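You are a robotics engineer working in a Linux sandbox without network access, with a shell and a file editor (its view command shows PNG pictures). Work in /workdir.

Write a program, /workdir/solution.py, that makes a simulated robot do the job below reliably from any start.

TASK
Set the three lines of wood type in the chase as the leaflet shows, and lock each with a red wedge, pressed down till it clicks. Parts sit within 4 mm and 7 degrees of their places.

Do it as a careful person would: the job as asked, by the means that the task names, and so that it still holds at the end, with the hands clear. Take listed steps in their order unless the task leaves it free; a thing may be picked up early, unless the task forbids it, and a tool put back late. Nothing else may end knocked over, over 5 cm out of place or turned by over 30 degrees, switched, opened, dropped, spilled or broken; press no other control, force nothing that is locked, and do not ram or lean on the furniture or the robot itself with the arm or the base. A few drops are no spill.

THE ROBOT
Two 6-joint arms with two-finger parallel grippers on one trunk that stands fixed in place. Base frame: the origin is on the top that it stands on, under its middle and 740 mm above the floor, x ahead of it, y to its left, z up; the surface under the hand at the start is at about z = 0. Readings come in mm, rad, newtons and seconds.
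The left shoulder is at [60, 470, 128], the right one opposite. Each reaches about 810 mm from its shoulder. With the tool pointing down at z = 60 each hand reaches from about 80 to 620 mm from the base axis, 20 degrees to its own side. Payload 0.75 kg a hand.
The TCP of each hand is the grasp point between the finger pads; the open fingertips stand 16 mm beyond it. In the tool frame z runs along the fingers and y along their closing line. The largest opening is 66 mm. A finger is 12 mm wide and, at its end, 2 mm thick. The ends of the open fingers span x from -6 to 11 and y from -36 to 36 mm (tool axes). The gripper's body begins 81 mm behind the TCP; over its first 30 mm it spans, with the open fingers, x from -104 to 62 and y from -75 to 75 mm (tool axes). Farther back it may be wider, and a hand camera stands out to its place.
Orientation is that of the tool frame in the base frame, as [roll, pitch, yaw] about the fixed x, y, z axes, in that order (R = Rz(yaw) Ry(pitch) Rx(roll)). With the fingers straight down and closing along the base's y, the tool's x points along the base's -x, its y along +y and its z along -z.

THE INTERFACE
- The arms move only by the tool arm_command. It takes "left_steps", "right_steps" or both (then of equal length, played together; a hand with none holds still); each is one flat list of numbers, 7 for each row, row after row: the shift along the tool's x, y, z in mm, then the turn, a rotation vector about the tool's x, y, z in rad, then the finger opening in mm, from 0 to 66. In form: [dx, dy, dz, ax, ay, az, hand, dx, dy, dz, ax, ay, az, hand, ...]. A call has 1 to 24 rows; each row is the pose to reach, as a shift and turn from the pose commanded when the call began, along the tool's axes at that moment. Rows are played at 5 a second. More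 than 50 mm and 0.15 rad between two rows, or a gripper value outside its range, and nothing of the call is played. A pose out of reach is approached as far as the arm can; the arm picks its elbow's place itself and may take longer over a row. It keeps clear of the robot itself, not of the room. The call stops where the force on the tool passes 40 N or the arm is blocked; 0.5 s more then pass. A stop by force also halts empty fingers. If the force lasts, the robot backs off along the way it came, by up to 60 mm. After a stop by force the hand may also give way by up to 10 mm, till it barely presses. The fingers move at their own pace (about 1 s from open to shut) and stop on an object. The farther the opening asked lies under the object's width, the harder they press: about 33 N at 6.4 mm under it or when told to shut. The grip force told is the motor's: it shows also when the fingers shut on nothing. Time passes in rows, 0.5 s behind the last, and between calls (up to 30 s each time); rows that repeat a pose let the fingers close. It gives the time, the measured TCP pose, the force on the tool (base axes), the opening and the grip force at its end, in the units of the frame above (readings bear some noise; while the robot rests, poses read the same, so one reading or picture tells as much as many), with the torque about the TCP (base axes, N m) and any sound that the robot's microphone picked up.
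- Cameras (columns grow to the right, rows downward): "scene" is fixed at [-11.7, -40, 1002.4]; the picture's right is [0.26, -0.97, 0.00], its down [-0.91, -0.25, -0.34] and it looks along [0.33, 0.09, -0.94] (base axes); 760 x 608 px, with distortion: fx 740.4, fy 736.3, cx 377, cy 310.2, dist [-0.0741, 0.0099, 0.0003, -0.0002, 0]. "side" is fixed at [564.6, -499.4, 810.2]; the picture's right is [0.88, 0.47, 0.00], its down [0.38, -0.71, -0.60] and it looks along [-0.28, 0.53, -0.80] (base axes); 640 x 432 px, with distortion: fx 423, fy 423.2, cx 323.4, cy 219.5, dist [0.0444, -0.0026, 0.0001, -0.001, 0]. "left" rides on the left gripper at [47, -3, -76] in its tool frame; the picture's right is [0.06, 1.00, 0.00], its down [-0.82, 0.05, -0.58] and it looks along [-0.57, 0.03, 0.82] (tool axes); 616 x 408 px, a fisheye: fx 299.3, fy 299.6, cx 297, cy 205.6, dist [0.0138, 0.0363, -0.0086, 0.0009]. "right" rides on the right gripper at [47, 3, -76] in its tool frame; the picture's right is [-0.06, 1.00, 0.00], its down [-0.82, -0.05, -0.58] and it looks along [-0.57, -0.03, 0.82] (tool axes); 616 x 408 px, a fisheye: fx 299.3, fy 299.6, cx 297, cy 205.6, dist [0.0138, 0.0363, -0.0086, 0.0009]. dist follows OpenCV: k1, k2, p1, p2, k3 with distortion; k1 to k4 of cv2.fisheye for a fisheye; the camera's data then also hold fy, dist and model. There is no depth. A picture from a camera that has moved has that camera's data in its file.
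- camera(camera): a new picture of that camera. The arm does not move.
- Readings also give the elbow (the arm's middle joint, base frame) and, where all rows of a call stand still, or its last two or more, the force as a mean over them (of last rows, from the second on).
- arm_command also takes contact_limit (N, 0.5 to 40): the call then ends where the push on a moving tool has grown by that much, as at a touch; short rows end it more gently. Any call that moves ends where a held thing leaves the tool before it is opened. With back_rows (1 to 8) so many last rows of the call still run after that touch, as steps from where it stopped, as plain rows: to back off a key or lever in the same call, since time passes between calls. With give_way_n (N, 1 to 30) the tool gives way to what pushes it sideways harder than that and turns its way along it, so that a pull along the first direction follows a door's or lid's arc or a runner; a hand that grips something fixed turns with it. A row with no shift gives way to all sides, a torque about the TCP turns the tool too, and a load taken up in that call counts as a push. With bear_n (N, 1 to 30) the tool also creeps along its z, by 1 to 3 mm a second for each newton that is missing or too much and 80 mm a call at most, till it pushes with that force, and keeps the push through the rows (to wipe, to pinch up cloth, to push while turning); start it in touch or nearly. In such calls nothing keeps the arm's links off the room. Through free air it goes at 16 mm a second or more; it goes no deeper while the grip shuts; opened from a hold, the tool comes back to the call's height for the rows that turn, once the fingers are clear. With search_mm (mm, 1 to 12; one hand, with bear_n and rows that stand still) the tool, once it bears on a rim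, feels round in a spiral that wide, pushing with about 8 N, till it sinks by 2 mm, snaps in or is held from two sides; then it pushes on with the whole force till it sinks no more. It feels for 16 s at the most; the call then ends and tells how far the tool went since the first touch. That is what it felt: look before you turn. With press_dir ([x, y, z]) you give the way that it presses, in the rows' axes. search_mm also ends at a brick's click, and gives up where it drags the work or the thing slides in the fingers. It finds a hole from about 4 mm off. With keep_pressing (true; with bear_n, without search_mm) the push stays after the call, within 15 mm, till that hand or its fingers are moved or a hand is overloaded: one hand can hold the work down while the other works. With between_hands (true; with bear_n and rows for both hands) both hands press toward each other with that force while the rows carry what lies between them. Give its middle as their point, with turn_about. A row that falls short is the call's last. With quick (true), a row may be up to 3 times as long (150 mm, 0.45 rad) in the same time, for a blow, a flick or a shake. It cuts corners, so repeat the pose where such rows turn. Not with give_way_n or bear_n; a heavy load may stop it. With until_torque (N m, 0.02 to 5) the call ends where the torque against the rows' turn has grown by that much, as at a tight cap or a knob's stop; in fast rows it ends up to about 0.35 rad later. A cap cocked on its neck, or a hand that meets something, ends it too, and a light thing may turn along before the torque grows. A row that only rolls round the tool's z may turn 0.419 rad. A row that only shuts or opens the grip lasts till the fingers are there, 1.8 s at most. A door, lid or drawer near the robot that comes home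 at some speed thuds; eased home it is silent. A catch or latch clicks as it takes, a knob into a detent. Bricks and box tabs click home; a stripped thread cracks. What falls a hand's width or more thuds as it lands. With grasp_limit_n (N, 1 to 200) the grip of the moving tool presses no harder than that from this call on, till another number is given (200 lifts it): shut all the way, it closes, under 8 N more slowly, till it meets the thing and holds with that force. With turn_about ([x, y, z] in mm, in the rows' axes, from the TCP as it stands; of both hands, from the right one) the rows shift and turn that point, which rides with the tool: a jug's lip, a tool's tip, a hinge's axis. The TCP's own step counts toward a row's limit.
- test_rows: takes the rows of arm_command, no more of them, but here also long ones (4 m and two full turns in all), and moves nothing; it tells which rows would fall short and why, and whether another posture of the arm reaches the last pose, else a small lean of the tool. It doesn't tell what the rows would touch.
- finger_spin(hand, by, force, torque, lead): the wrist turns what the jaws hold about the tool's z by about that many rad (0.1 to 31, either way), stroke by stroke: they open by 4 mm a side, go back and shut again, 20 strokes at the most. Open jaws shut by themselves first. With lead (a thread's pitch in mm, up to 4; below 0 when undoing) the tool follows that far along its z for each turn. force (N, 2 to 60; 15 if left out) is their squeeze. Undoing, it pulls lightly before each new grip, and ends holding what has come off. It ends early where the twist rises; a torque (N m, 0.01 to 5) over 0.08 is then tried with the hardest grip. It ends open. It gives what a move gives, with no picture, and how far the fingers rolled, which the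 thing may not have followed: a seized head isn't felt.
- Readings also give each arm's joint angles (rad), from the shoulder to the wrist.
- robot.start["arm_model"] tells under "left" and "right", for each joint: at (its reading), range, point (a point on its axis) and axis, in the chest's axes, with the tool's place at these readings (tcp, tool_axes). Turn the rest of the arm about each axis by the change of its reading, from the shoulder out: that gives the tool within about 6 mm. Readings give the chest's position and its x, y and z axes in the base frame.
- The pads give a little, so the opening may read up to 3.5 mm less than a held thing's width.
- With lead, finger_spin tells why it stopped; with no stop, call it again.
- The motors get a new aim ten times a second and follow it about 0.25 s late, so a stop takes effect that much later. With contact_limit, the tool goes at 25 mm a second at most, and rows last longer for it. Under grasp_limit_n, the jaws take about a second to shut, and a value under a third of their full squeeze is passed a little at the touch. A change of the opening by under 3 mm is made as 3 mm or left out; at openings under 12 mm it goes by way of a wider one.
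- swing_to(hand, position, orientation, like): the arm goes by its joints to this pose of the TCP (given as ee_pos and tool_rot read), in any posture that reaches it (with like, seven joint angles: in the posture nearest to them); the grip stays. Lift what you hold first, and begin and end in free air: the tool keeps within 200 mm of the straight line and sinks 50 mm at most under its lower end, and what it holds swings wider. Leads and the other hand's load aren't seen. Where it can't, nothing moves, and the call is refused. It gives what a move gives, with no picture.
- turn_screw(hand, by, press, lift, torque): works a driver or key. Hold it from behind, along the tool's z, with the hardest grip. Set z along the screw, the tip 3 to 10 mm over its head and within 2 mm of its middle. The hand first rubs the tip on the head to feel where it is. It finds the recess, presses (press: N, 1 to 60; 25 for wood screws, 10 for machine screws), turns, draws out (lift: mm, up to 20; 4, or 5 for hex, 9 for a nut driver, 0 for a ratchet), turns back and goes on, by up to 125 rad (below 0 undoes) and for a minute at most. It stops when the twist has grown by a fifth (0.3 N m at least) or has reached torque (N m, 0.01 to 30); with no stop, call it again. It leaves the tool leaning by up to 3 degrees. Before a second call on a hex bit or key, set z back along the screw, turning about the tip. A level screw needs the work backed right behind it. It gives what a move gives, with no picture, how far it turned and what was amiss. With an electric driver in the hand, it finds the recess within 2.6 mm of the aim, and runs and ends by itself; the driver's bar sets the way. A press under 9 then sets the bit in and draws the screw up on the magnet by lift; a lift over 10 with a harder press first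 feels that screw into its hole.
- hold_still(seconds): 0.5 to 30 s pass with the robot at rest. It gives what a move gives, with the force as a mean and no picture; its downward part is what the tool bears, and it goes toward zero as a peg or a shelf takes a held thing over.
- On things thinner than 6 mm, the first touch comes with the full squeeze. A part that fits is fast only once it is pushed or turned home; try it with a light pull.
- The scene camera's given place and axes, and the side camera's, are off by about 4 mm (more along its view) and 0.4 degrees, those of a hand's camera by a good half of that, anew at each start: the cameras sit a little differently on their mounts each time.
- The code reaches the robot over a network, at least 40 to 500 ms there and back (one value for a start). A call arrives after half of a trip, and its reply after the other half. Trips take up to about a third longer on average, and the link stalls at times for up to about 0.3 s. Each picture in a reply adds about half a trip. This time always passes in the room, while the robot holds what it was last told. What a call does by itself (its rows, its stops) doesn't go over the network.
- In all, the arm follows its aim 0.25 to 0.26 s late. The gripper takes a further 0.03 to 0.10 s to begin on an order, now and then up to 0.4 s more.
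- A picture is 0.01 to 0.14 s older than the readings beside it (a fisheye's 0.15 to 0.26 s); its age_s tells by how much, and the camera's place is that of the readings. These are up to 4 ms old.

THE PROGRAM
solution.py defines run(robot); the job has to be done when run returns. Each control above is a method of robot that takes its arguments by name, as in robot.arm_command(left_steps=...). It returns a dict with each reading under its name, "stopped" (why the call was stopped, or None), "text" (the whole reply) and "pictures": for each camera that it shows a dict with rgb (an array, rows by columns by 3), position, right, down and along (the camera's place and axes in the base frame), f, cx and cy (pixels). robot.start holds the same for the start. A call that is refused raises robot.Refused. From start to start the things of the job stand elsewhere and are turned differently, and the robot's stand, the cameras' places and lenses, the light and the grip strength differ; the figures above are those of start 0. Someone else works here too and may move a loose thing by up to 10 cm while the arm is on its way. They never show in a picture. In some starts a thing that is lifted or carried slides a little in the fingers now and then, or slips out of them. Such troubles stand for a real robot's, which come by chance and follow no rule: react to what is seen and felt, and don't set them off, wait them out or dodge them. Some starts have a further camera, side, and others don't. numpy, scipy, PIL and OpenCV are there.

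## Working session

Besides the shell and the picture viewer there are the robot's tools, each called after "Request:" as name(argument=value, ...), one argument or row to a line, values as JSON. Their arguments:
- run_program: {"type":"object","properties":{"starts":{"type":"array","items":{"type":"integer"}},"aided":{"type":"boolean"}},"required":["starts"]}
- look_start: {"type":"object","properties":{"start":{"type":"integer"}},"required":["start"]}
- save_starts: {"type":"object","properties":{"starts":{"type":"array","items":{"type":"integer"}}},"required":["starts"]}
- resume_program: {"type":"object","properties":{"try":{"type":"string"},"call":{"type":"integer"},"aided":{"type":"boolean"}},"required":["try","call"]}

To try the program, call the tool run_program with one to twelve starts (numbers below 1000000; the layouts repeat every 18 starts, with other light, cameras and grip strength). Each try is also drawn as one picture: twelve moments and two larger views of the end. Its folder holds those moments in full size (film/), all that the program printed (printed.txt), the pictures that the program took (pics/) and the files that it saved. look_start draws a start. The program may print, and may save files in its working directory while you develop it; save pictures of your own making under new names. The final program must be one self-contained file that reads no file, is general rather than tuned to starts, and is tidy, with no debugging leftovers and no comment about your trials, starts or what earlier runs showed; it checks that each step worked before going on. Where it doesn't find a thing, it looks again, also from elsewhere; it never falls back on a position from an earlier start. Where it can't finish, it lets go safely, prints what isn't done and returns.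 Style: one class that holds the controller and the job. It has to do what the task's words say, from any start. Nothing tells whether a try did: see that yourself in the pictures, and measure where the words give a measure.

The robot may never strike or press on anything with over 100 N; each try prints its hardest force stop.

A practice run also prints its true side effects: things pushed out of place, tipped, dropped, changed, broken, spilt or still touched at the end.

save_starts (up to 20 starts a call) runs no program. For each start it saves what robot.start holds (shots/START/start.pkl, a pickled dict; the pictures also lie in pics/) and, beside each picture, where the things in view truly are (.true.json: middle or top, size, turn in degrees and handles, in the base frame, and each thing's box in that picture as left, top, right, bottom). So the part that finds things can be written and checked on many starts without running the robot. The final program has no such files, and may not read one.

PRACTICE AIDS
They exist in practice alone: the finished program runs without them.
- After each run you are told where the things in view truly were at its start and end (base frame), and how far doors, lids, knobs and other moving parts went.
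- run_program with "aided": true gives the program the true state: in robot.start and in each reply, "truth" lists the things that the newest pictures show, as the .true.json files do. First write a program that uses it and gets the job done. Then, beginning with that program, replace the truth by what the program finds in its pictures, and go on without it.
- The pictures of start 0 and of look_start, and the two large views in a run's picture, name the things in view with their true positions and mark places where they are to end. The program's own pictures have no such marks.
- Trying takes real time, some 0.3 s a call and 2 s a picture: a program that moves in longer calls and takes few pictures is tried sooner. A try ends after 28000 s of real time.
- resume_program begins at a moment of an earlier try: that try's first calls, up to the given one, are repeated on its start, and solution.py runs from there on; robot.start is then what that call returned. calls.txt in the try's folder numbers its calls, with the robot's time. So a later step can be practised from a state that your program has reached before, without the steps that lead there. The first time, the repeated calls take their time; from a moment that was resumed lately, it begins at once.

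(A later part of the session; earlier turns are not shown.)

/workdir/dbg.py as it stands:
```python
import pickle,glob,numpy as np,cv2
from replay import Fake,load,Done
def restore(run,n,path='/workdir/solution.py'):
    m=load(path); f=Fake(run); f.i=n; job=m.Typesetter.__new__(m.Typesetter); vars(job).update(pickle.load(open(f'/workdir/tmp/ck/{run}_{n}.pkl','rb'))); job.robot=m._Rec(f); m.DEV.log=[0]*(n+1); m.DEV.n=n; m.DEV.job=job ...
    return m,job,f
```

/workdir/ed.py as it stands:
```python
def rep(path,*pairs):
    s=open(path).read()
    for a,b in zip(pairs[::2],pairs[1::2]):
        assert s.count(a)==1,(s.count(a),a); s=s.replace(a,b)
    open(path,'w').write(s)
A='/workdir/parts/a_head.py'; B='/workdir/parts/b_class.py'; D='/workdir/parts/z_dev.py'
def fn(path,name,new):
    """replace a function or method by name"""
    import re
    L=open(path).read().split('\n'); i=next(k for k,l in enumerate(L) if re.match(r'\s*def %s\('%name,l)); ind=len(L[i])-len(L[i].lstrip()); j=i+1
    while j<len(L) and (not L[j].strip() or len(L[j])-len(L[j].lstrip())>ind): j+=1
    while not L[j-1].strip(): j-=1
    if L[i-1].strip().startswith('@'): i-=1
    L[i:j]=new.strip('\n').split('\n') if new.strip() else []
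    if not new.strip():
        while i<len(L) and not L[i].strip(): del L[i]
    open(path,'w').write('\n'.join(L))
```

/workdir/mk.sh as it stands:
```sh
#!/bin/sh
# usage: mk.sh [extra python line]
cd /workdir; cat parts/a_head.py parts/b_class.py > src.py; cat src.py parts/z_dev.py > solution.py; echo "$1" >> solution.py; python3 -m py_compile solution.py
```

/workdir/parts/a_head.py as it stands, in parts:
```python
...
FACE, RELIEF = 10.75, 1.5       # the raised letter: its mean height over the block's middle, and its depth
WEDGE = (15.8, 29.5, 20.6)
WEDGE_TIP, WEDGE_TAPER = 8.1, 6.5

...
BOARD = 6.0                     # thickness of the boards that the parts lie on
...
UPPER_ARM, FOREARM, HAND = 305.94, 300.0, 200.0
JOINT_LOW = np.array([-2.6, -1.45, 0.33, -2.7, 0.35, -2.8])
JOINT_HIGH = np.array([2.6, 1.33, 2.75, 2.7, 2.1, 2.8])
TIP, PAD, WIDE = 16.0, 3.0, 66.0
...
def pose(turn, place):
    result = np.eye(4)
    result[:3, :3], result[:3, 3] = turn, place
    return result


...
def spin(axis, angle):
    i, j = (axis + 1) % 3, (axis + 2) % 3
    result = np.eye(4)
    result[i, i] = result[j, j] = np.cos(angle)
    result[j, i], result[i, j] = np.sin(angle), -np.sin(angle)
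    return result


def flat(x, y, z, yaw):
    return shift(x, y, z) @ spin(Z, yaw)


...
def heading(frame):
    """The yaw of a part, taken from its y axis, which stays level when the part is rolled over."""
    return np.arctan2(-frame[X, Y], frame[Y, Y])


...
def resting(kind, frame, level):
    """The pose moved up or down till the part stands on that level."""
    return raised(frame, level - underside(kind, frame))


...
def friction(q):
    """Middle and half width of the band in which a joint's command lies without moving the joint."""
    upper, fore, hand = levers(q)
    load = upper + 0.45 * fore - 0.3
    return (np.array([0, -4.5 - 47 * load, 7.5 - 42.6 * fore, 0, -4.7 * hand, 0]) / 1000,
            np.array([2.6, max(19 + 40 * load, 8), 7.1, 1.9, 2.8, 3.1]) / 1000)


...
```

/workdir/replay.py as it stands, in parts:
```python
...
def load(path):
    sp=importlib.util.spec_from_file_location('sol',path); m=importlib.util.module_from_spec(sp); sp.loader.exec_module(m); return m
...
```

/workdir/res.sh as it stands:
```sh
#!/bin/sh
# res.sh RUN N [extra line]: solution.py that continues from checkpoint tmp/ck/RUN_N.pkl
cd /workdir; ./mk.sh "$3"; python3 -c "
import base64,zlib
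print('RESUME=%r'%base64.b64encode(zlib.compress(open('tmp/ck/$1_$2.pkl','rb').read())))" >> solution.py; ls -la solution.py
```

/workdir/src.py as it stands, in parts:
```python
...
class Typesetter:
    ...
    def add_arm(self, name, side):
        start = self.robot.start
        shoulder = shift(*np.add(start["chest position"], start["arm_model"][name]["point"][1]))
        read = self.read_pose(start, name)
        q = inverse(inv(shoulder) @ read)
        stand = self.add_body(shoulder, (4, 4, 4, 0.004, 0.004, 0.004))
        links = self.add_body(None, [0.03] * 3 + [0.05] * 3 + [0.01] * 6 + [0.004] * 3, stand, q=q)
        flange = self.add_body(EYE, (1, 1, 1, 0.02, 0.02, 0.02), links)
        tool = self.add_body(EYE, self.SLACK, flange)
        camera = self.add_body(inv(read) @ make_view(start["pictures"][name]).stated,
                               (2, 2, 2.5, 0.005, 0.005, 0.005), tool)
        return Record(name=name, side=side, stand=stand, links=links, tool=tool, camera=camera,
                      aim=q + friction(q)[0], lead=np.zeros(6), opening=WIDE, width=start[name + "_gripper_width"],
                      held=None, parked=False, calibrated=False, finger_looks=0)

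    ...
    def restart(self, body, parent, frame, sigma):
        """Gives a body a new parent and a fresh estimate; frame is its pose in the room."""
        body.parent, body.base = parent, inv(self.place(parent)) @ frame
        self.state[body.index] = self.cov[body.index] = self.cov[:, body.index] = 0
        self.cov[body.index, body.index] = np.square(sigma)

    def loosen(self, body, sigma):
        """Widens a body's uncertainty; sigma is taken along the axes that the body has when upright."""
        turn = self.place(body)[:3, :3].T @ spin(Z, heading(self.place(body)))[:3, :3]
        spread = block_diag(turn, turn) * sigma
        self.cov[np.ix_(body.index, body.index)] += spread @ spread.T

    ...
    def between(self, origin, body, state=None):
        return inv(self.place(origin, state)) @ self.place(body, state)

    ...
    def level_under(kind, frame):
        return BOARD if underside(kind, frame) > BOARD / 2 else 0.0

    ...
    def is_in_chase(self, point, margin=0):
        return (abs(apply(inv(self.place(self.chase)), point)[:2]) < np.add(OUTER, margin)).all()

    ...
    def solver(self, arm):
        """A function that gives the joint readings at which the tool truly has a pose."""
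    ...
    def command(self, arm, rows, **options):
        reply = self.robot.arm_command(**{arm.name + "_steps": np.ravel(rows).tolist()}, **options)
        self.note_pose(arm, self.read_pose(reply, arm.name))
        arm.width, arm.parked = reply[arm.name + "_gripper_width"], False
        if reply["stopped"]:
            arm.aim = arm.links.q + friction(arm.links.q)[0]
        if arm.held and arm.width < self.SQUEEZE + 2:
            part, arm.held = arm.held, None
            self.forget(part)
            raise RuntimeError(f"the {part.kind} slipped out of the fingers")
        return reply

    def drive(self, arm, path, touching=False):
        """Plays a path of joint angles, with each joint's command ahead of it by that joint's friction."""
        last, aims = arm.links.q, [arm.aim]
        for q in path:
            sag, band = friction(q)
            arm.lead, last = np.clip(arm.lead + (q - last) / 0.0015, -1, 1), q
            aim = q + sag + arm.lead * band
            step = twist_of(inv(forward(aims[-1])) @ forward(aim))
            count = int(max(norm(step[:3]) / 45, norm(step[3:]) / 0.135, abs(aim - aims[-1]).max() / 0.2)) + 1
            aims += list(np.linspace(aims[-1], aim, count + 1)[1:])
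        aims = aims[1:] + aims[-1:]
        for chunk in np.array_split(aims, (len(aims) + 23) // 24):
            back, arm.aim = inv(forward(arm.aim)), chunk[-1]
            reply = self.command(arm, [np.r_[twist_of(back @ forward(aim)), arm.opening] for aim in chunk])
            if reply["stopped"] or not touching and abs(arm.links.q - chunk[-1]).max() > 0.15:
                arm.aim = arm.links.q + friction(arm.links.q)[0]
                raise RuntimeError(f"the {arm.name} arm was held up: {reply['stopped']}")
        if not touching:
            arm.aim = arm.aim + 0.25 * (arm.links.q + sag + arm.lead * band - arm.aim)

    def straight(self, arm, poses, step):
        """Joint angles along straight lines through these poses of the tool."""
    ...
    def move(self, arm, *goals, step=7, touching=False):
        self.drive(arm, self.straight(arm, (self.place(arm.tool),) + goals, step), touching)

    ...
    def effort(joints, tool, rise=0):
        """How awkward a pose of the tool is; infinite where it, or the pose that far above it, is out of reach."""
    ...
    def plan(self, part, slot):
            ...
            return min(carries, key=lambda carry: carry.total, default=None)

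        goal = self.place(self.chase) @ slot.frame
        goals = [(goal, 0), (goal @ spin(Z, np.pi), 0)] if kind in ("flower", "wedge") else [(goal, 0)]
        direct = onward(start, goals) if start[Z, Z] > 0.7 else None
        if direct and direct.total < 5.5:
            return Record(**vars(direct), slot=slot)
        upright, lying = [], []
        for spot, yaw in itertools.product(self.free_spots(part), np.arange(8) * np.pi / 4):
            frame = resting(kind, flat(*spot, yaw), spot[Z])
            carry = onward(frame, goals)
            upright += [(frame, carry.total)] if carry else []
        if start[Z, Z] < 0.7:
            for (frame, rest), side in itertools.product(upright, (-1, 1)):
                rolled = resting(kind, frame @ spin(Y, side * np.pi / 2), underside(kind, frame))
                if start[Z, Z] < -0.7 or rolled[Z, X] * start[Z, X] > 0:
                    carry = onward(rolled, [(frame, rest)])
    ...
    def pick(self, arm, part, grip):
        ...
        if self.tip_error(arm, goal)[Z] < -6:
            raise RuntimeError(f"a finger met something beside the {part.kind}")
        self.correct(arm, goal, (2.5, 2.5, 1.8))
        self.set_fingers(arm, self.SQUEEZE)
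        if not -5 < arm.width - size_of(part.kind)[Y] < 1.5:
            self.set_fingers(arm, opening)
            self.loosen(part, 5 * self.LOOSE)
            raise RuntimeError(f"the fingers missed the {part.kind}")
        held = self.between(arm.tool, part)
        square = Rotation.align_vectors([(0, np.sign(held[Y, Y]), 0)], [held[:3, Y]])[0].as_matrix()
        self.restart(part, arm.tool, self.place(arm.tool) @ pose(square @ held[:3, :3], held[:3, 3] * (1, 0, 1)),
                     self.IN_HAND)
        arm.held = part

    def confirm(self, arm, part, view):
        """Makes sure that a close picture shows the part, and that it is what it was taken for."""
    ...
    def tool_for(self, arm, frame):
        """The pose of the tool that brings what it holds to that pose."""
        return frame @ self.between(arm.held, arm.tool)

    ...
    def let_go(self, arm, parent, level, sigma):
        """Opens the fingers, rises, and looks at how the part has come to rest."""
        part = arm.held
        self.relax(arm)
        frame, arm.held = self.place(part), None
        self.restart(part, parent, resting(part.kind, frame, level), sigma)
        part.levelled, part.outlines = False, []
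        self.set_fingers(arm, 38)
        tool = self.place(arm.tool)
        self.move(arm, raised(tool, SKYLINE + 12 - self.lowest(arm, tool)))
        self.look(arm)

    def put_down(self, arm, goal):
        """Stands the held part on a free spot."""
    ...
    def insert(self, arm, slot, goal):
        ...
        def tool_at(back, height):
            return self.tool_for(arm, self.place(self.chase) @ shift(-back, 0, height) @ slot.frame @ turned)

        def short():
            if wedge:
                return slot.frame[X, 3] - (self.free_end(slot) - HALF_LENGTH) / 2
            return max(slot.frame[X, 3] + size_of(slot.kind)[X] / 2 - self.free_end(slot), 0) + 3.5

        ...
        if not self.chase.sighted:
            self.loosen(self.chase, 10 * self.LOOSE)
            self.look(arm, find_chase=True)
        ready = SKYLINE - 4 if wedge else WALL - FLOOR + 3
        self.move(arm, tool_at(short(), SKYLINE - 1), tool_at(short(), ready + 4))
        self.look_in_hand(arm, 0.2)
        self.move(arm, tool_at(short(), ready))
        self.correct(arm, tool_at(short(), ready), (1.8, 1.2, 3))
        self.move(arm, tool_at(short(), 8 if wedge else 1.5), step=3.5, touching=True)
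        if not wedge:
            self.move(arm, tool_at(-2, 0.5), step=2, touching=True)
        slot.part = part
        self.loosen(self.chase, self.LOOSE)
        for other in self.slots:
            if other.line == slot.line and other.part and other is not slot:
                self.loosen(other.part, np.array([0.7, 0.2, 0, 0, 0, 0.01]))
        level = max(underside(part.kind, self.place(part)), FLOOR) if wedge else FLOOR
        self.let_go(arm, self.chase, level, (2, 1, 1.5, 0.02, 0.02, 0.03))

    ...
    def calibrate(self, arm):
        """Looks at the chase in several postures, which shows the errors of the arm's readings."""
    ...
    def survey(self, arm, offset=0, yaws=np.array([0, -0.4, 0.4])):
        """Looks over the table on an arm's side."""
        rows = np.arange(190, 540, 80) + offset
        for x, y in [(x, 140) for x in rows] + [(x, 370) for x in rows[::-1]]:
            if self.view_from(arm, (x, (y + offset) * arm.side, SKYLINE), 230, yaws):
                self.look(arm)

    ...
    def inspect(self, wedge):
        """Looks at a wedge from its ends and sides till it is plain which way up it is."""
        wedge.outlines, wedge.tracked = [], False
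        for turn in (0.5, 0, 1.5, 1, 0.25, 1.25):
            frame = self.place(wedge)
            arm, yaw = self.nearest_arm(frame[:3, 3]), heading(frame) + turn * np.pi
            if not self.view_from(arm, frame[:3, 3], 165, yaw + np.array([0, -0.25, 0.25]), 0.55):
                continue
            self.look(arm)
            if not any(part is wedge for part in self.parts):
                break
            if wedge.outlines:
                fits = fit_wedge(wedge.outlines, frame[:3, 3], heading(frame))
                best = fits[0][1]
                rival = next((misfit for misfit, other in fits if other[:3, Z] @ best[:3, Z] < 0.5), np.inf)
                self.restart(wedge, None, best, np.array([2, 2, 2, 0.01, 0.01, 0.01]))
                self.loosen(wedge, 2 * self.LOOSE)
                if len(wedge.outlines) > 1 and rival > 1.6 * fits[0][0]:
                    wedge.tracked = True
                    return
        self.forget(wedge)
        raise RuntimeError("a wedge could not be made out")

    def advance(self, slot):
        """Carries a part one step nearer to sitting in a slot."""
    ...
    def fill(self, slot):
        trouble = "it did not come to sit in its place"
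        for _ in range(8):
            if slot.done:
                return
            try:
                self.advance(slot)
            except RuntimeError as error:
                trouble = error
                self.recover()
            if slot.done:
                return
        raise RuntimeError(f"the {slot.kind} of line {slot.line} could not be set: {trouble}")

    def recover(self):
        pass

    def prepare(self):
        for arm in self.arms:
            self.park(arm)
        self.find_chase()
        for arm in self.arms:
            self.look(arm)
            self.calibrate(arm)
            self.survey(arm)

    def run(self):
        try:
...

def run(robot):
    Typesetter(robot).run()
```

```bash
cd /workdir
python3 - <<'EOF'
from ed import *
rep(A,'WEDGE = (15.8, 29.5, 20.6)\nWEDGE_TIP, WEDGE_TAPER = 8.1, 6.5','WEDGE = (16.0, 29.5, 20.5)\nWEDGE_TIP, WEDGE_TAPER = 9.1, 7.6',
'JOINT_LOW = np.array([-2.6,','JOINT_LOW = np.array([-1.31,','JOINT_HIGH = np.array([2.6,','JOINT_HIGH = np.array([1.31,')
rep(B,'''        self.cov[body.index, body.index] = np.square(sigma)

''','''        self.loosen(body, sigma)

''',
'held=None, parked=False,','trust=0.25, held=None, parked=False,',
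'''        if reply["stopped"]:
            arm.aim = arm.links.q + friction(arm.links.q)[0]
        if arm.held and''','''        if reply["stopped"] or "out of reach" in reply["text"]:
            self.lose_aim(arm)
        if arm.held and''',
'''        for chunk in np.array_split(aims, (len(aims) + 23) // 24):''','''        for chunk in np.array_split(aims, (len(aims) + 21) // 22):''',
'''            if reply["stopped"] or not touching and abs(arm.links.q - chunk[-1]).max() > 0.15:
                arm.aim = arm.links.q + friction(arm.links.q)[0]
                raise RuntimeError(f"the {arm.name} arm was held up: {reply['stopped']}")
        if not touching:
            arm.aim = arm.aim + 0.25 * (arm.links.q + sag + arm.lead * band - arm.aim)
''','''            if reply["stopped"] or "out of reach" in reply["text"] or abs(arm.links.q - chunk[-1]).max() > 0.2:
                self.lose_aim(arm)
                raise RuntimeError(f"the {arm.name} arm was held up: {reply['stopped'] or 'out of reach'}")
        if not touching:
            arm.aim, arm.trust = arm.aim + arm.trust * (arm.links.q + sag + arm.lead * band - arm.aim), 0.25
        return reply

    @staticmethod
    def lose_aim(arm):
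        """After a stop the command is only roughly known; the next free move tells it."""
        arm.aim, arm.trust = arm.links.q + friction(arm.links.q)[0], 1.0
''',
'''        self.drive(arm, self.straight(arm, (self.place(arm.tool),) + goals, step), touching)''',
'''        return self.drive(arm, self.straight(arm, (self.place(arm.tool),) + goals, step), touching)''',
'''        part.levelled, part.outlines = False, []
''','''        part.levelled, part.outlines = True, []
''',
'''                self.restart(wedge, None, best, np.array([2, 2, 2, 0.01, 0.01, 0.01]))
                self.loosen(wedge, 2 * self.LOOSE)
                if len(wedge.outlines) > 1 and rival > 1.6 * fits[0][0]:
                    wedge.tracked = True
''','''                self.restart(wedge, None, resting("wedge", best, self.level_under("wedge", best)),
                             (3, 3, 1, 0.01, 0.01, 0.04))
                if len(wedge.outlines) > 1 and rival > 1.6 * fits[0][0]:
                    wedge.tracked = True
''',
'''        self.move(arm, tool_at(short(), 8 if wedge else 1.5), step=3.5, touching=True)
''','''        self.move(arm, tool_at(short(), 8 if wedge else 1.5), step=3.5, touching=True)
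        if wedge:
            for height in (6, 4, 2, 0, -2, -4, -6):
                if "click" in self.move(arm, tool_at(short(), height), step=2, touching=True)["text"]:
                    break
''',
'''            self.calibrate(arm)
            self.survey(arm)
''','''            self.calibrate(arm)
            self.survey(arm)
        self.map_board_spots()
''',
'''            try:
                self.advance(slot)
            except RuntimeError as error:
                trouble = error
                self.recover()
''','''            try:
                self.empty_hands()
                self.advance(slot)
            except RuntimeError as error:
                trouble = error
''',
'''        arm.held = part

''','''        arm.held, arm.source = part, start

''',
'''        held = self.between(arm.tool, part)
''','''        start, held = self.place(part), self.between(arm.tool, part)
''')
fn(B,'recover','''
    def empty_hands(self):
        """Stands what a failed step has left in a hand on a free spot, the same way up as it was found."""
        for arm in self.arms:
            if arm.held:
                kind, joints = arm.held.kind, self.solver(arm)
                rest = pose((spin(Z, -heading(arm.source)) @ arm.source)[:3, :3], (0, 0, 0))
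                goals = [resting(kind, flat(*spot, yaw) @ rest, spot[Z])
                         for spot in self.free_spots(arm.held) for yaw in np.arange(8) * np.pi / 4]
                goals += [] if self.is_in_chase(arm.source[:3, 3]) else [arm.source]
                self.put_down(arm, min(goals, key=lambda goal: self.effort(joints, self.tool_for(arm, goal), 38)))
''')
fn(B,'free_spots','''
    def map_board_spots(self):
        """Notes places on the boards: those where parts lie, drawn in from the rim toward their neighbours."""
        places = np.array([self.place(part)[:2, 3] for part in self.parts
                           if part.levelled and self.level_under(part.kind, self.place(part)) > 0])
        for place in places:
            near = places[norm(places - place, axis=1) < 130]
            if len(near) > 2:
                self.spots.append(np.r_[(place + near.mean(0)) / 2, BOARD])

    def free_spots(self, part):
        """A few well spread spots clear of everything but that part: some for both arms, some near the part."""
        def for_both(spot):
            return np.hypot(spot[X] - 60, abs(spot[Y]) + 470) + 3 * max(205 + 0.27 * abs(spot[Y]) - spot[X], 0)

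        def near(spot):
            return norm(spot - start) + max(260 - spot[X], 0)

        start, chosen = self.place(part)[:3, 3], []
        others = np.array([self.place(other)[:2, 3] for other in self.parts if other is not part] + [(0, 0)])
        for count, order in ((5, for_both), (9, near)):
            for spot in sorted(self.spots, key=order):
                if (len(chosen) < count and all(norm(spot - other) > 50 for other in chosen) and spot[X] > 150
                        and norm(others - spot[:2], axis=1).min() > 55 and not self.is_in_chase(spot, 42)):
                    chosen.append(spot)
        return chosen
''')
rep(D,"def run(robot):\n    t0","""def old_patch(job):
    if hasattr(job.chase, 'kind'): del job.chase.kind
    for a in job.arms: a.trust = .25
    import base64, zlib
    job.spots += list(SPOTS)
def run(robot):
    t0""")
EOF
cat > t15.py <<'EOF'
import sys,pickle,numpy as np
from dbg import restore
run=sys.argv[1]; n0=int(sys.argv[2])
m,job,f=restore(run,n0); k=len(job.spots); job.map_board_spots(); print('SPOTS=np.array(%s)'%np.round(job.spots[k:]).tolist())
EOF
./mk.sh; python3 t15.py 008_start2 69; python3 t15.py 008_start3 71
```

```text
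SPOTS=np.array([[301.0, -150.0, 6.0], [356.0, -147.0, 6.0], [282.0, -269.0, 6.0], [403.0, -148.0, 6.0], [408.0, -198.0, 6.0], [363.0, -220.0, 6.0], [335.0, -292.0, 6.0], [382.0, -274.0, 6.0], [407.0, -279.0, 6.0], [366.0, 310.0, 6.0], [312.0, 266.0, 6.0], [371.0, 285.0, 6.0], [372.0, 354.0, 6.0], [426.0, 275.0, 6.0], [368.0, 234.0, 6.0], [407.0, 352.0, 6.0]])
SPOTS=np.array([[323.0, -271.0, 6.0], [367.0, -259.0, 6.0], [396.0, -271.0, 6.0], [417.0, -296.0, 6.0], [413.0, -341.0, 6.0], [365.0, -395.0, 6.0], [326.0, -407.0, 6.0], [360.0, -337.0, 6.0], [308.0, 259.0, 6.0], [300.0, 188.0, 6.0], [333.0, 134.0, 6.0], [389.0, 260.0, 6.0], [314.0, 234.0, 6.0], [429.0, 260.0, 6.0], [365.0, 222.0, 6.0], [441.0, 235.0, 6.0], [438.0, 212.0, 6.0]])
```

```bash
cd /workdir && python3 t15.py 008_start2 69 > tmp/sp2.py; python3 t15.py 008_start3 71 > tmp/sp3.py; ./res.sh 008_start2 350 "patch=old_patch; $(cat tmp/sp2.py)"
```

```text
-rw-r--r-- 1 agent agent 508055 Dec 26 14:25 solution.py
```

Request:
resume_program(
  try="008_start2",
  call=350,
  aided=true,
)

```text
start 2: the program ran to its end; ended at 1072 s after 179 calls; force stops 4, the hardest at 45 N; side effects: none; picture: runs/011_start2/film.png
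truly, at the start (base frame, mm): type chase middle [311.0, 33.0, 7.0], turned 94.0 degrees; letter t block middle [421.0, -188.0, 18.0], turned -94.0 degrees; letter e block middle [422.0, 380.0, 18.0], turned -172.0 degrees; letter a block middle [319.0, -307.0, 18.0], turned -87.0 degrees; letter r block middle [368.0, 370.0, 18.0], turned -138.0 degrees; leaf ornament middle [288.0, 380.0, 18.0], turned -5.0 degrees; flower ornament middle [368.0, -222.0, 18.0], turned 66.0 degrees; letter g block middle [369.0, 202.0, 18.0], turned -162.0 degrees; letter l block middle [281.0, 265.0, 18.0], turned -90.0 degrees; letter u block middle [416.0, -129.0, 18.0], turned -90.0 degrees; letter e block middle [378.0, -287.0, 18.0], turned -53.0 degrees; letter c block middle [427.0, -298.0, 18.0], turned -81.0 degrees; letter r block middle [271.0, -136.0, 18.0], turned -83.0 degrees; letter e block middle [226.0, 159.0, 12.0], turned -116.0 degrees; letter a block middle [458.0, 260.0, 18.0], turned -47.0 degrees; letter t block middle [369.0, 271.0, 18.0], turned -88.0 degrees
truly, at the end (base frame, mm): type chase middle [309.0, 30.0, 7.0], turned 94.0 degrees; letter t block middle [361.0, 10.0, 17.0], turned 94.0 degrees; letter e block middle [257.0, 68.0, 17.0], turned 94.0 degrees; letter a block middle [259.0, 46.0, 17.0], turned 94.0 degrees; letter r block middle [260.0, 24.0, 17.0], turned 94.0 degrees; leaf ornament middle [263.0, -9.0, 17.0], turned 94.0 degrees; flower ornament middle [305.0, 82.0, 17.0], turned -86.0 degrees; letter g block middle [308.0, 49.0, 17.0], turned 94.0 degrees; letter l block middle [310.0, 28.0, 17.0], turned 94.0 degrees; letter u block middle [312.0, 6.0, 17.0], turned 94.0 degrees; letter e block middle [313.0, -18.0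, 17.0], turned 93.0 degrees; letter c block middle [354.0, 97.0, 17.0], turned 94.0 degrees; letter r block middle [355.0, 75.0, 17.0], turned 94.0 degrees; letter e block middle [356.0, 53.0, 17.0], turned 94.0 degrees; letter a block middle [358.0, 31.0, 17.0], turned 94.0 degrees; letter t block middle [255.0, 90.0, 17.0], turned 94.0 degrees
Stopped: the wedge of line 1 could not be set: the wedge is not where it was
Not done: the wedge of line 1.
Not done: the wedge of line 2.
Not done: the wedge of line 3.
[179 1072s] END done 16 cpu 23 troubles 6
```

```bash
cd /workdir && cut -c1-200 runs/011_start2/dev.txt | head -120
```

```text
[0 721s] FILL 1 T
[0 721s] FILL 1 E
[0 721s] FILL 1 A
[0 721s] FILL 1 R
[0 721s] FILL 1 leaf
[0 721s] FILL 2 flower
[0 721s] FILL 2 G
[0 721s] FILL 2 L
[0 721s] FILL 2 U
[0 721s] FILL 2 E
[0 721s] FILL 3 C
[0 721s] FILL 3 R
[0 721s] FILL 3 E
[0 721s] FILL 3 A
[0 721s] FILL 3 T
[0 721s] FILL 3 E
[0 721s] FILL 1 wedge
[2 728s]     travel r [ 246. -203.   76.] err [-0.1 -0.6  0.1]
[3 728s]     look r  wP miss: dtool [ 0.3 -0.7 -0.1  0.5  0.4 -0. ] 
[4 734s]     travel r [ 240. -163.   79.] err [-1.3  0.7 -0.8]
[5 734s]     look r  wE miss: dtool [-0.5 -2.7 -1.6 -0.5  0.2 -0.3] 
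[5 734s]   inspected [ 275.5 -179.4   14. ] z [ 0.7 -0.7  0. ] 2
[5 734s]   pick right wedge [ 275. -179.   14.] up 0.0 lean 50
[7 746s]     travel r [ 283. -186.   58.] err [ 1.6  2.1 -0.4]
[8 746s]     look r  w miss: dtool [ 0.7  0.2  0.4 -0.  -0.2  0. ] 
[9 749s]     move  err [ 0.6  1.4 -0.6] F [1.1 0.5 2.9] w 41.8
[10 751s]   held w 28.8 [ 0.1 -0.   1.4  0.  -0.4 -0. ]
[10 751s]   put_down [ 403. -148.   16.] up 1.0 lean 40
[12 758s]     travel r [ 393. -148.   57.] err [ 0.8  1.1 -0.9]
[13 758s]     look r  wP miss: dtool [ 0.9 -0.1  0.1 -0.1  0.   0.2] ('hand', array([ 0.1,  0. ,  0.2,  0.2, -0.3, -0.1]))
[14 760s]     move  err [ 0.9  0.8 -0.6] F [0.2 1.4 2.8] w 28.8
[15 762s]     move T err [-0.1  0.4  3.6] F [-2.3 -1.1  6.8] w 28.8
[18 767s]     move  err [ 0.2 -0.6 -0.3] F [ 1.7  0.6 -4.9] w 37.8
[19 767s]     look r  wP miss: dtool [-0.5 -0.2  0.5 -0.  -0.1  0.2] 
[19 767s]   pick right wedge [ 403. -148.   16.] up 1.0 lean 0
[21 777s]     travel r [ 405. -148.   58.] err [1.1 0.6 1. ]
[22 777s]     look r  w miss: dtool [-0.4 -0.8  0.3 -0.2  0.1  0.2] 
[23 780s]     move  err [-0.2  1.3  0.4] F [1.2 0.7 2.4] w 41.8
[24 782s]   held w 28.8 [-0.   0.   0.7  0.   0.3 -0. ]
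[26 789s]     travel r [268. -36.  66.] err [ 1.7  0.1 -1. ]
[27 789s]     look r chase wEUTEl miss: dtool [ 1.4  0.6  0.4  0.  -0.1  0.1] ('hand', array([-0.1,  0. ,  0.1, -0. ,  0.2, -0.3]))
[28 791s]     move  err [ 0.5  0.4 -0.2] F [-0.1  0.3 -2.4] w 28.8
[29 791s]     look r chase wEUTEl miss: dtool [ 0.3 -0.  -0.1 -0.  -0.  -0. ] ('hand', array([-0. ,  0. ,  0.1, -0.2,  0.1, -0.2]))
[30 793s]     move  err [ 0.7 -0.5  0.1] F [0.8 2.7 2.6] w 28.8
[31 795s]     move T err [-0.2  0.7  0.7] F [0.3 0.7 2.6] w 28.8
[32 796s]     move T err [-0.3  0.8 -0.1] F [0.4 1.2 2.2] w 28.8
[33 797s]     move T err [-0.2  0.6  0. ] F [0.4 0.3 2.7] w 28.8
[34 799s]     move T err [ 0.2 -0.  -0.2] F [0.4 0.8 2.8] w 28.8
[35 800s]     move T err [ 0.3 -0.1  1.5] F [-2.6 -0.5  7.1] w 28.8
[36 801s]     move T err [-0.   0.1  3.3] F [-0.2  0.9 12.7] w 28.8
[37 803s]    !! None ['heard: snap']
[37 803s]     move T err [ 0.4 -0.5  4.3] F [-0.5 -1.4 13.8] w 28.8
[38 804s]     move T err [ 0.4 -0.5  6.3] F [-2.7 -4.7 15.1] w 28.8
[41 808s]     move  err [-0.3  2.  -0. ] F [ 0.8 -0.6 -3.8] w 37.8
[42 808s]     look r chase wEUTEl miss: dtool [ 0.4  0.6  0.3  0.1 -0.1 -0. ] 
[42 808s]   placed wedge [ 0.2  0.1  1.5 -0.3 -0.  -0. ] True chase [311.6  34.4] 94.1
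[44 812s]     move  err [-0.1  0.1  0.7] F [0.5 1.2 3.1] w 11.9
[45 813s]     move  err [-0.3  0.4 -0.2] F [-4.8 -6.9  0.4] w 11.9
[46 814s]     move T err [-0.3  0.5  4.3] F [-0.2  0.8 12.4] w 11.9
[47 816s]     move T err [-0.4  0.5  9.2] F [-1.2 -2.1 20.2] w 11.9
[48 818s]     move T err [-0.5  0.6 14.2] F [-2.7 -4.6 25.2] w 11.9
[49 820s]     move T err [-0.5  0.7 19.2] F [ -3.6 -11.   28.4] w 11.9
[50 822s]    !! stopped in row 9 (right hand): the force on the tool passed its limit at 45 N (the readings are from after the stop); the commanded pose is now the measured one ['stops so far: 1, the 
[50 822s]    XX move the right arm was held up: stopped in row 9 (right hand): the force on the tool passed its limit at 45 N (the readings are from after the stop); the commanded pose is now the meas
[50 822s]   pick right wedge [267. -35.  17.] up 1.0 lean 0
[51 824s]    !! None ['stops so far: 1, the hardest at 45 N']
[52 826s]    !! None ['stops so far: 1, the hardest at 45 N']
[52 826s]     travel r [267. -36.  58.] err [ 1.1 -0.5  1.4]
[53 826s]     look r chase wEUTE miss: dtool [ 0.2 -0.1  0.1  0.1 -0.   0.1] 
[54 829s]    !! None ['stops so far: 1, the hardest at 45 N']
[54 829s]     move  err [ 1.  -0.2  0.2] F [0.6 0.3 2.4] w 41.8
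[55 831s]    !! None ['stops so far: 1, the hardest at 45 N']
[55 831s]   held w 28.8 [-1.2  0.   1.   0.  -0.2 -0. ]
[56 834s]    !! None ['heard: pop', 'stops so far: 1, the hardest at 45 N']
[56 834s]     travel r [267. -38.  65.] err [ 1.1 -0.   1.2]
[57 834s]     look r chase wEUTEl miss: dtool [ 2.8  1.   0.   0.  -0.2  0. ] ('hand', array([ 0.5, -0.1, -0.8,  0.3, -1.7, -0.4]))
[58 836s]    !! None ['stops so far: 1, the hardest at 45 N']
[58 836s]     move  err [ 0.3 -0.1  2.2] F [ 3.5  7.3 -1.4] w 28.8
[59 836s]     look r chase wEUTEl miss: dtool [ 0.4  0.3 -0.1  0.1 -0.2  0. ] ('hand', array([-0. , -0. , -0.1, -0.1,  1. , -0.1]))
[60 838s]    !! None ['stops so far: 1, the hardest at 45 N']
[60 838s]     move  err [-0.2 -0.1  0.8] F [-3.1 -7.3 -0.6] w 28.8
[61 840s]    !! None ['stops so far: 1, the hardest at 45 N']
[61 840s]     move T err [ 0.9 -1.  -0.9] F [0.9 1.7 2. ] w 28.8
[62 841s]    !! None ['stops so far: 1, the hardest at 45 N']
[62 841s]     move T err [ 1.5 -1.1 -1.9] F [-3.5 -7.   1.4] w 28.8
[63 843s]    !! None ['stops so far: 1, the hardest at 45 N']
[63 843s]     move T err [-0.   0.2  0.1] F [-1.9 -4.2  1.2] w 28.8
[64 844s]    !! None ['stops so far: 1, the hardest at 45 N']
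[64 844s]     move T err [-0.3  0.6  0.3] F [-0.1  0.6  2.4] w 28.8
[65 845s]    !! None ['stops so far: 1, the hardest at 45 N']
[65 845s]     move T err [-0.4  0.6  1.8] F [-1.6 -1.7  3.6] w 28.8
[66 847s]    !! None ['stops so far: 1, the hardest at 45 N']
[66 847s]     move T err [-0.4  0.6  3.7] F [-1.2 -0.6 10.3] w 28.8
[67 848s]    !! None ['heard: snap', 'stops so far: 1, the hardest at 45 N']
[67 848s]     move T err [0.1 0.2 4.7] F [-1.9 -5.2 11.3] w 28.8
[68 850s]    !! None ['stops so far: 1, the hardest at 45 N']
[68 850s]     move T err [0.  0.1 6.6] F [-1.2 -2.2 17.2] w 28.8
[69 851s]    !! None ['stops so far: 1, the hardest at 45 N']
[70 852s]    !! None ['stops so far: 1, the hardest at 45 N']
[71 854s]    !! None ['stops so far: 1, the hardest at 45 N']
[71 854s]     move  err [ 0.7 -0.9 -1. ] F [-0.1  0.2 -4.7] w 37.8
[72 854s]     look r chase wETE miss: dtool [ 1.   0.4 -0.3  0.1 -0.3  0.2] 
[72 854s]   placed wedge [ 1.   0.1  1.9  0.2 -0.4  0.1] True chase [310.6  32.4] 94.5
[73 856s]    !! None ['stops so far: 1, the hardest at 45 N']
[74 857s]    !! None ['stops so far: 1, the hardest at 45 N']
[74 857s]     move  err [-0.7  0.2  2.1] F [-0.6 -2.7  1.9] w 11.9
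[75 858s]    !! None ['stops so far: 1, the hardest at 45 N']
[75 858s]     move  err [-0.7  0.3  1.1] F [0.7 2.2 2.1] w 11.9
[76 860s]    !! None ['stops so far: 1, the hardest at 45 N']
[76 860s]     move T err [ 0.6 -0.6  4.3] F [-0.4 -2.6 13.1] w 11.9
[77 861s]    !! None ['stops so far: 1, the hardest at 45 N']
[77 861s]     move T err [ 0.5 -0.6  9.2] F [-0.6 -2.9 21.5] w 11.9
[78 863s]    !! None ['stops so far: 1, the hardest at 45 N']
[78 863s]     move T err [ 0.4 -0.5 14.1] F [-2.9 -6.4 26.1] w 11.9
[79 865s]    !! None ['stops so far: 1, the hardest at 45 N']
[79 865s]     move T err [ 0.4 -0.5 19.1] F [ -7.2 -13.4  28.9] w 11.9
[80 867s]    !! stopped in row 9 (right hand): the force on the tool passed its limit at 45 N (the readings are from after the stop); the commanded pose is now the measured one ['stops so far: 2, the 
[80 867s]    XX move the right arm was held up: stopped in row 9 (right hand): the force on the tool passed its limit at 45 N (the readings are from after the stop); the commanded pose is now the meas
[80 867s]   pick right wedge [266. -36.  17.] up 1.0 lean 0
[81 869s]    !! None ['stops so far: 2, the hardest at 45 N']
```

```bash
cd /workdir && python3 - <<'EOF'
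import pickle
L=pickle.load(open('runs/011_start2/log.pkl','rb'))
for i in (37,50): print(L[i][2].keys()); print(L[i][2]['text']); print()
EOF
sed -n '/def plan/,/def map_free/p' parts/b_class.py | head -5
```

```text
dict_keys(['stopped', 'text', 'time', 'left_ee_pos', 'left_tool_rot', 'left_ft_force', 'left_ft_torque', 'left_gripper_width', 'left_grip_force', 'left_joint angles', 'left_elbow', 'right_ee_pos', 'right_tool_rot', 'right_ft_force', 'right_ft_torque', 'right_gripper_width', 'right_grip_force', 'right_joint angles', 'right_elbow', "right joints allow a turn about the tool's z of", 'chest position', 'chest axes', 'heard', 'truth', 'pictures'])
time: 802.7
left_ee_pos: [201.9, 432.2, 249.1]
left_tool_rot: [-3.136, 0.005, -3.102]
left_ft_force: [-0.1, 0.3, 0.5]
left_ft_torque: [0.03, -0.04, 0.0]
left_gripper_width: 65.9
left_grip_force: 0.1
left_joint angles: [0.255, -0.707, 0.0, 2.096, 0.005, 1.745, 0.293]
left_elbow: [-85.1, 508.0, 395.2]
right_ee_pos: [265.7, -40.1, 31.9]
right_tool_rot: [-3.107, -0.024, 1.702]
right_ft_force: [-0.5, -1.4, 13.8]
right_ft_torque: [-0.28, 0.29, -0.06]
right_gripper_width: 28.8
right_grip_force: 28.2
right_joint angles: [1.107, 0.532, 0.0, 1.468, 0.047, 1.14, 2.525]
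right_elbow: [151.1, -288.2, 355.9]
right joints allow a turn about the tool's z of: [0.524, -5.585]
chest position: [0.1, -0.0, 128.0]
chest axes: [[1.0, 0.0, 0.0001], [0.0, 1.0, 0.0], [-0.0001, 0.0, 1.0]]
heard: snap

dict_keys(['stopped', 'text', 'time', 'left_ee_pos', 'left_tool_rot', 'left_ft_force', 'left_ft_torque', 'left_gripper_width', 'left_grip_force', 'left_joint angles', 'left_elbow', 'right_ee_pos', 'right_tool_rot', 'right_ft_force', 'right_ft_torque', 'right_gripper_width', 'right_grip_force', 'right_joint angles', 'right_elbow', "right joints allow a turn about the tool's z of", 'chest position', 'chest axes', 'stops so far', 'stopped in row 9 (right hand)', 'truth', 'pictures'])
time: 822.1
left_ee_pos: [201.9, 432.3, 249.1]
left_tool_rot: [-3.135, 0.005, -3.102]
left_ft_force: [0.5, -0.1, 0.0]
left_ft_torque: [-0.01, 0.05, -0.01]
left_gripper_width: 65.9
left_grip_force: 0.1
left_joint angles: [0.255, -0.707, 0.0, 2.096, 0.005, 1.745, 0.293]
left_elbow: [-85.1, 508.0, 395.2]
right_ee_pos: [266.0, -40.6, 42.7]
right_tool_rot: [-3.119, -0.044, 1.693]
right_ft_force: [-0.4, -0.2, 4.3]
right_ft_torque: [-0.06, -0.01, 0.05]
right_gripper_width: 11.9
right_grip_force: 0.1
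right_joint angles: [1.105, 0.503, 0.0, 1.48, 0.047, 1.134, 2.532]
right_elbow: [148.0, -293.9, 361.9]
right joints allow a turn about the tool's z of: [0.524, -5.585]
chest position: [0.1, -0.0, 128.0]
chest axes: [[1.0, 0.0, 0.0001], [0.0, 1.0, 0.0], [-0.0001, 0.0, 1.0]]
stops so far: 1, the hardest at 45 N
stopped in row 9 (right hand): the force on the tool passed its limit at 45 N (the readings are from after the stop); the commanded pose is now the measured one

    def plan(self, part, slot):
        """The first carry of the easiest route to a slot, straight or by way of a free spot, or None."""
        kind, start = part.kind, self.place(part)
        solvers, obstacles = [self.solver(arm) for arm in self.arms], self.obstacles(part)
```

View /workdir/runs/011_start2/film.png

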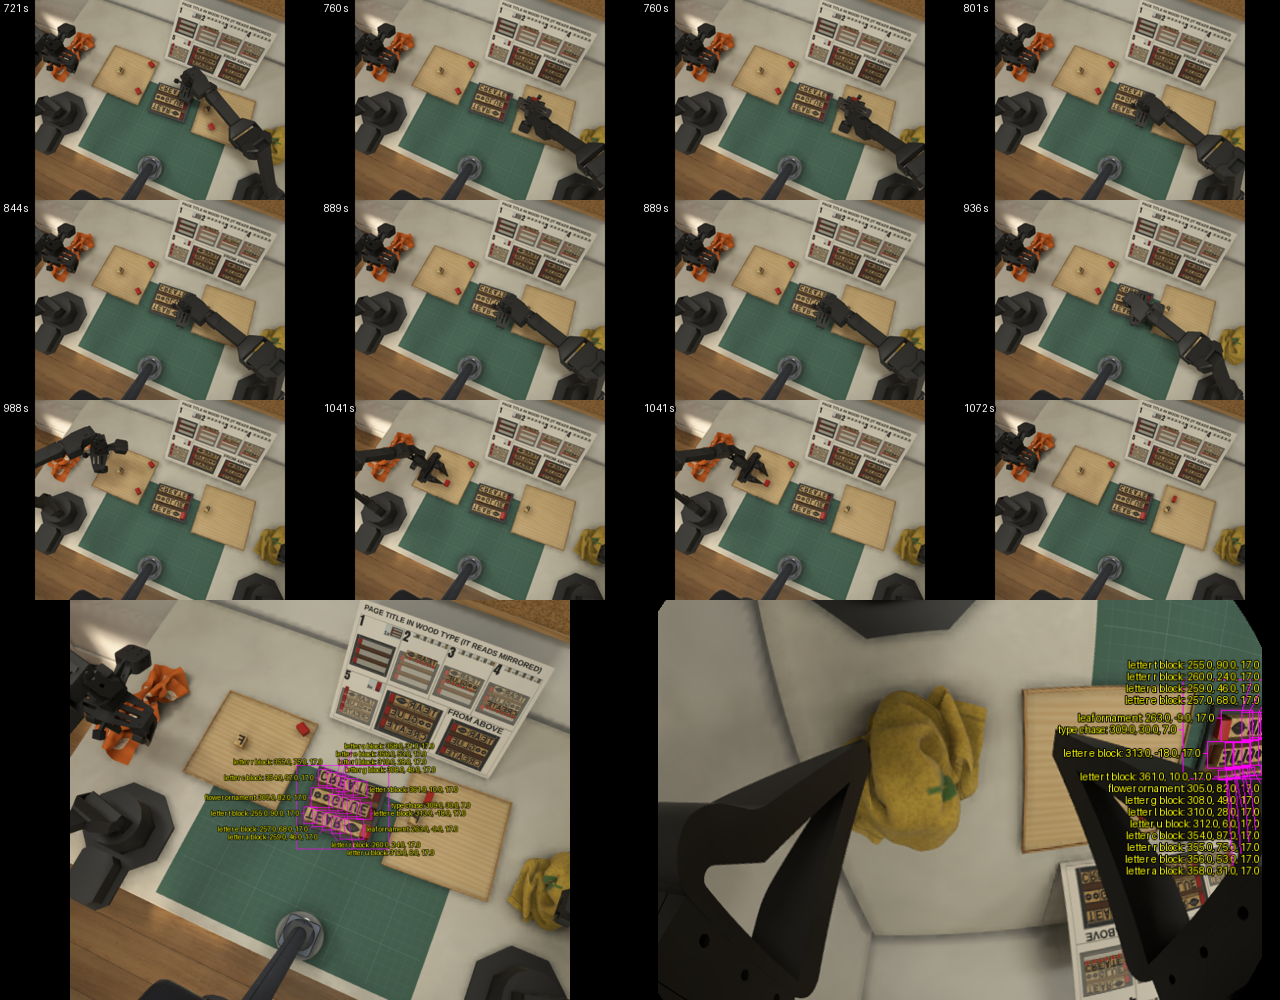

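```bash
cd /workdir && grep -v "None \['stops so far" runs/011_start2/dev.txt | cut -c1-170 | sed -n '/^\[137 /,$p' | head -70
```

```text
[137 965s]     move T err [-6.2  0.8 11.8] F [-0.3  6.4 16.1] w 11.5
[138 967s]     move T err [-4.8  1.1 13.2] F [-4.5 -3.7 14.8] w 11.5
[139 969s]     move T err [-6.1  0.5 22.5] F [-5.  -2.2 30.5] w 10.4
[140 972s]    !! stopped in row 10 (right hand): the force on the tool passed its limit at 41 N (the readings are from after the stop); the commanded pose is now the meas
[140 972s]    XX move the right arm was held up: stopped in row 10 (right hand): the force on the tool passed its limit at 41 N (the readings are from after the stop); th
[140 972s]   pick right wedge [270. -34.  26.] up 1.0 lean 16
[142 976s]     travel r [267. -39.  65.] err [-0.  -1.6  1. ]
[143 976s]     look r  EUTEA miss: dtool [ 0.4 -0.2 -0.   0.   0.   0.1] 
[143 976s]    forget wedge [270. -34.  26.]
[143 976s]    XX pick the wedge is not where it was
[145 984s]     travel r [ 200. -430.  250.] err [ 0.1 -0.6 -0. ]
[147 992s]     travel l [316. 234.  78.] err [-1.   0.6  1.3]
[148 992s]     look l  fwTGwE miss: dtool [ 0.5 -0.6 -0.6 -0.2  0.1  0.1] 
[149 998s]     travel l [318. 187.  86.] err [-0.3  0.5 -0.5]
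[150 998s]     look l chase RUfACwLRGEl miss: dtool [-0.1 -0.7 -1.1  0.1  0.1 -0. ] 
[150 998s]   inspected [298.5 197.9  14. ] z [-0.8  0.6  0. ] 2
[150 998s]   pick left wedge [299. 198.  14.] up 0.0 lean 0
[152 1010s]     travel l [300. 197.  58.] err [ 0.3  0.5 -0.7]
[153 1010s]     look l  wF miss: dtool [ 1.9  1.6  1.3  0.1 -0.   0.1] 
[154 1012s]     move  err [-0.2  0.2  0.3] F [ 1.2 -0.9  2.2] w 41.8
[155 1014s]   held w 28.8 [-0.1 -0.   0.3 -0.  -0.  -0. ]
[155 1014s]   put_down [312. 266.  14.] up 0.0 lean 0
[156 1019s]     travel l [312. 264.  58.] err [ 0.4 -0.6  0.1]
[157 1019s]     look l  w miss: dtool [ 0.9 -0.1  1.1 -0.   0.4  0. ] ('hand', array([ 0.1, -0. , -0.1,  0. , -1.3,  0.1]))
[158 1021s]     move  err [ 0.3 -0.4  0.8] F [ 0.8 -1.5  3. ] w 28.8
[159 1023s]     move T err [0.3 0.3 3. ] F [-1.  -0.1 17.2] w 28.8
[162 1028s]     move  err [-0.2  0.3  0.3] F [-1.1  0.8 -4.6] w 37.8
[163 1028s]     look l  w miss: dtool [ 0.3 -0.1  0.8  0.   0.1 -0. ] 
[163 1028s]   pick left wedge [313. 266.  14.] up -0.0 lean 40
[165 1041s]     travel l [313. 278.  56.] err [1.5 1.4 0.8]
[166 1041s]     look l  ww miss: dtool [ 0.4 -0.4 -1.3  0.1 -0.3 -0. ] 
[167 1044s]     move  err [-1.8  1.2 -0.8] F [0.8 0.2 3.1] w 41.8
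[168 1046s]   held w 28.8 [0.8 0.  2.5 0.  0.4 0. ]
[168 1046s]   put_down [ 403. -148.   16.] up 1.0 lean 50
[170 1056s]     travel l [ 403. -141.   58.] err [-1.2  1.5 -8.7]
[171 1056s]     look l  w miss: dtool [ 0.  0.  0.  0. -0.  0.] ('hand', array([  0.7,   0.1,  -0.1,  -0.4, -10.6,  -0.5]))
[172 1059s]     move  err [-0.8  3.3 -2.9] F [-8.8 12.7  0.2] w 28.8
[173 1060s]     move T err [0.3 2.8 3.7] F [ 10.2 -13.1  -1.1] w 28.8
[176 1064s]     move  err [ 0.3  0.9 -0.6] F [ 7.1 -9.5 -0.7] w 37.8
[177 1064s]     look l  Pw miss: dtool [ 0.7 -0.5  0.7 -0.   0.2  0. ] 
[177 1064s]    XX fill the wedge of line 1 could not be set: the wedge is not where it was
[179 1072s]     travel l [200. 430. 250.] err [1.3 3.2 1.2]
[179 1072s] map R[ 0.5  0.6 -1.3 -0.2]17 P@[ 344. -132.   17.]19L E@[362. -13.  15.]25 U[-1.1 -0.3 -0.8 -0.1]32 T[-0.4 -0.5 -1.1  0. ]28 flower[-0.   0.8 -1.3  0. ]19 A[-
[179 1072s] END done 16 cpu 23
```

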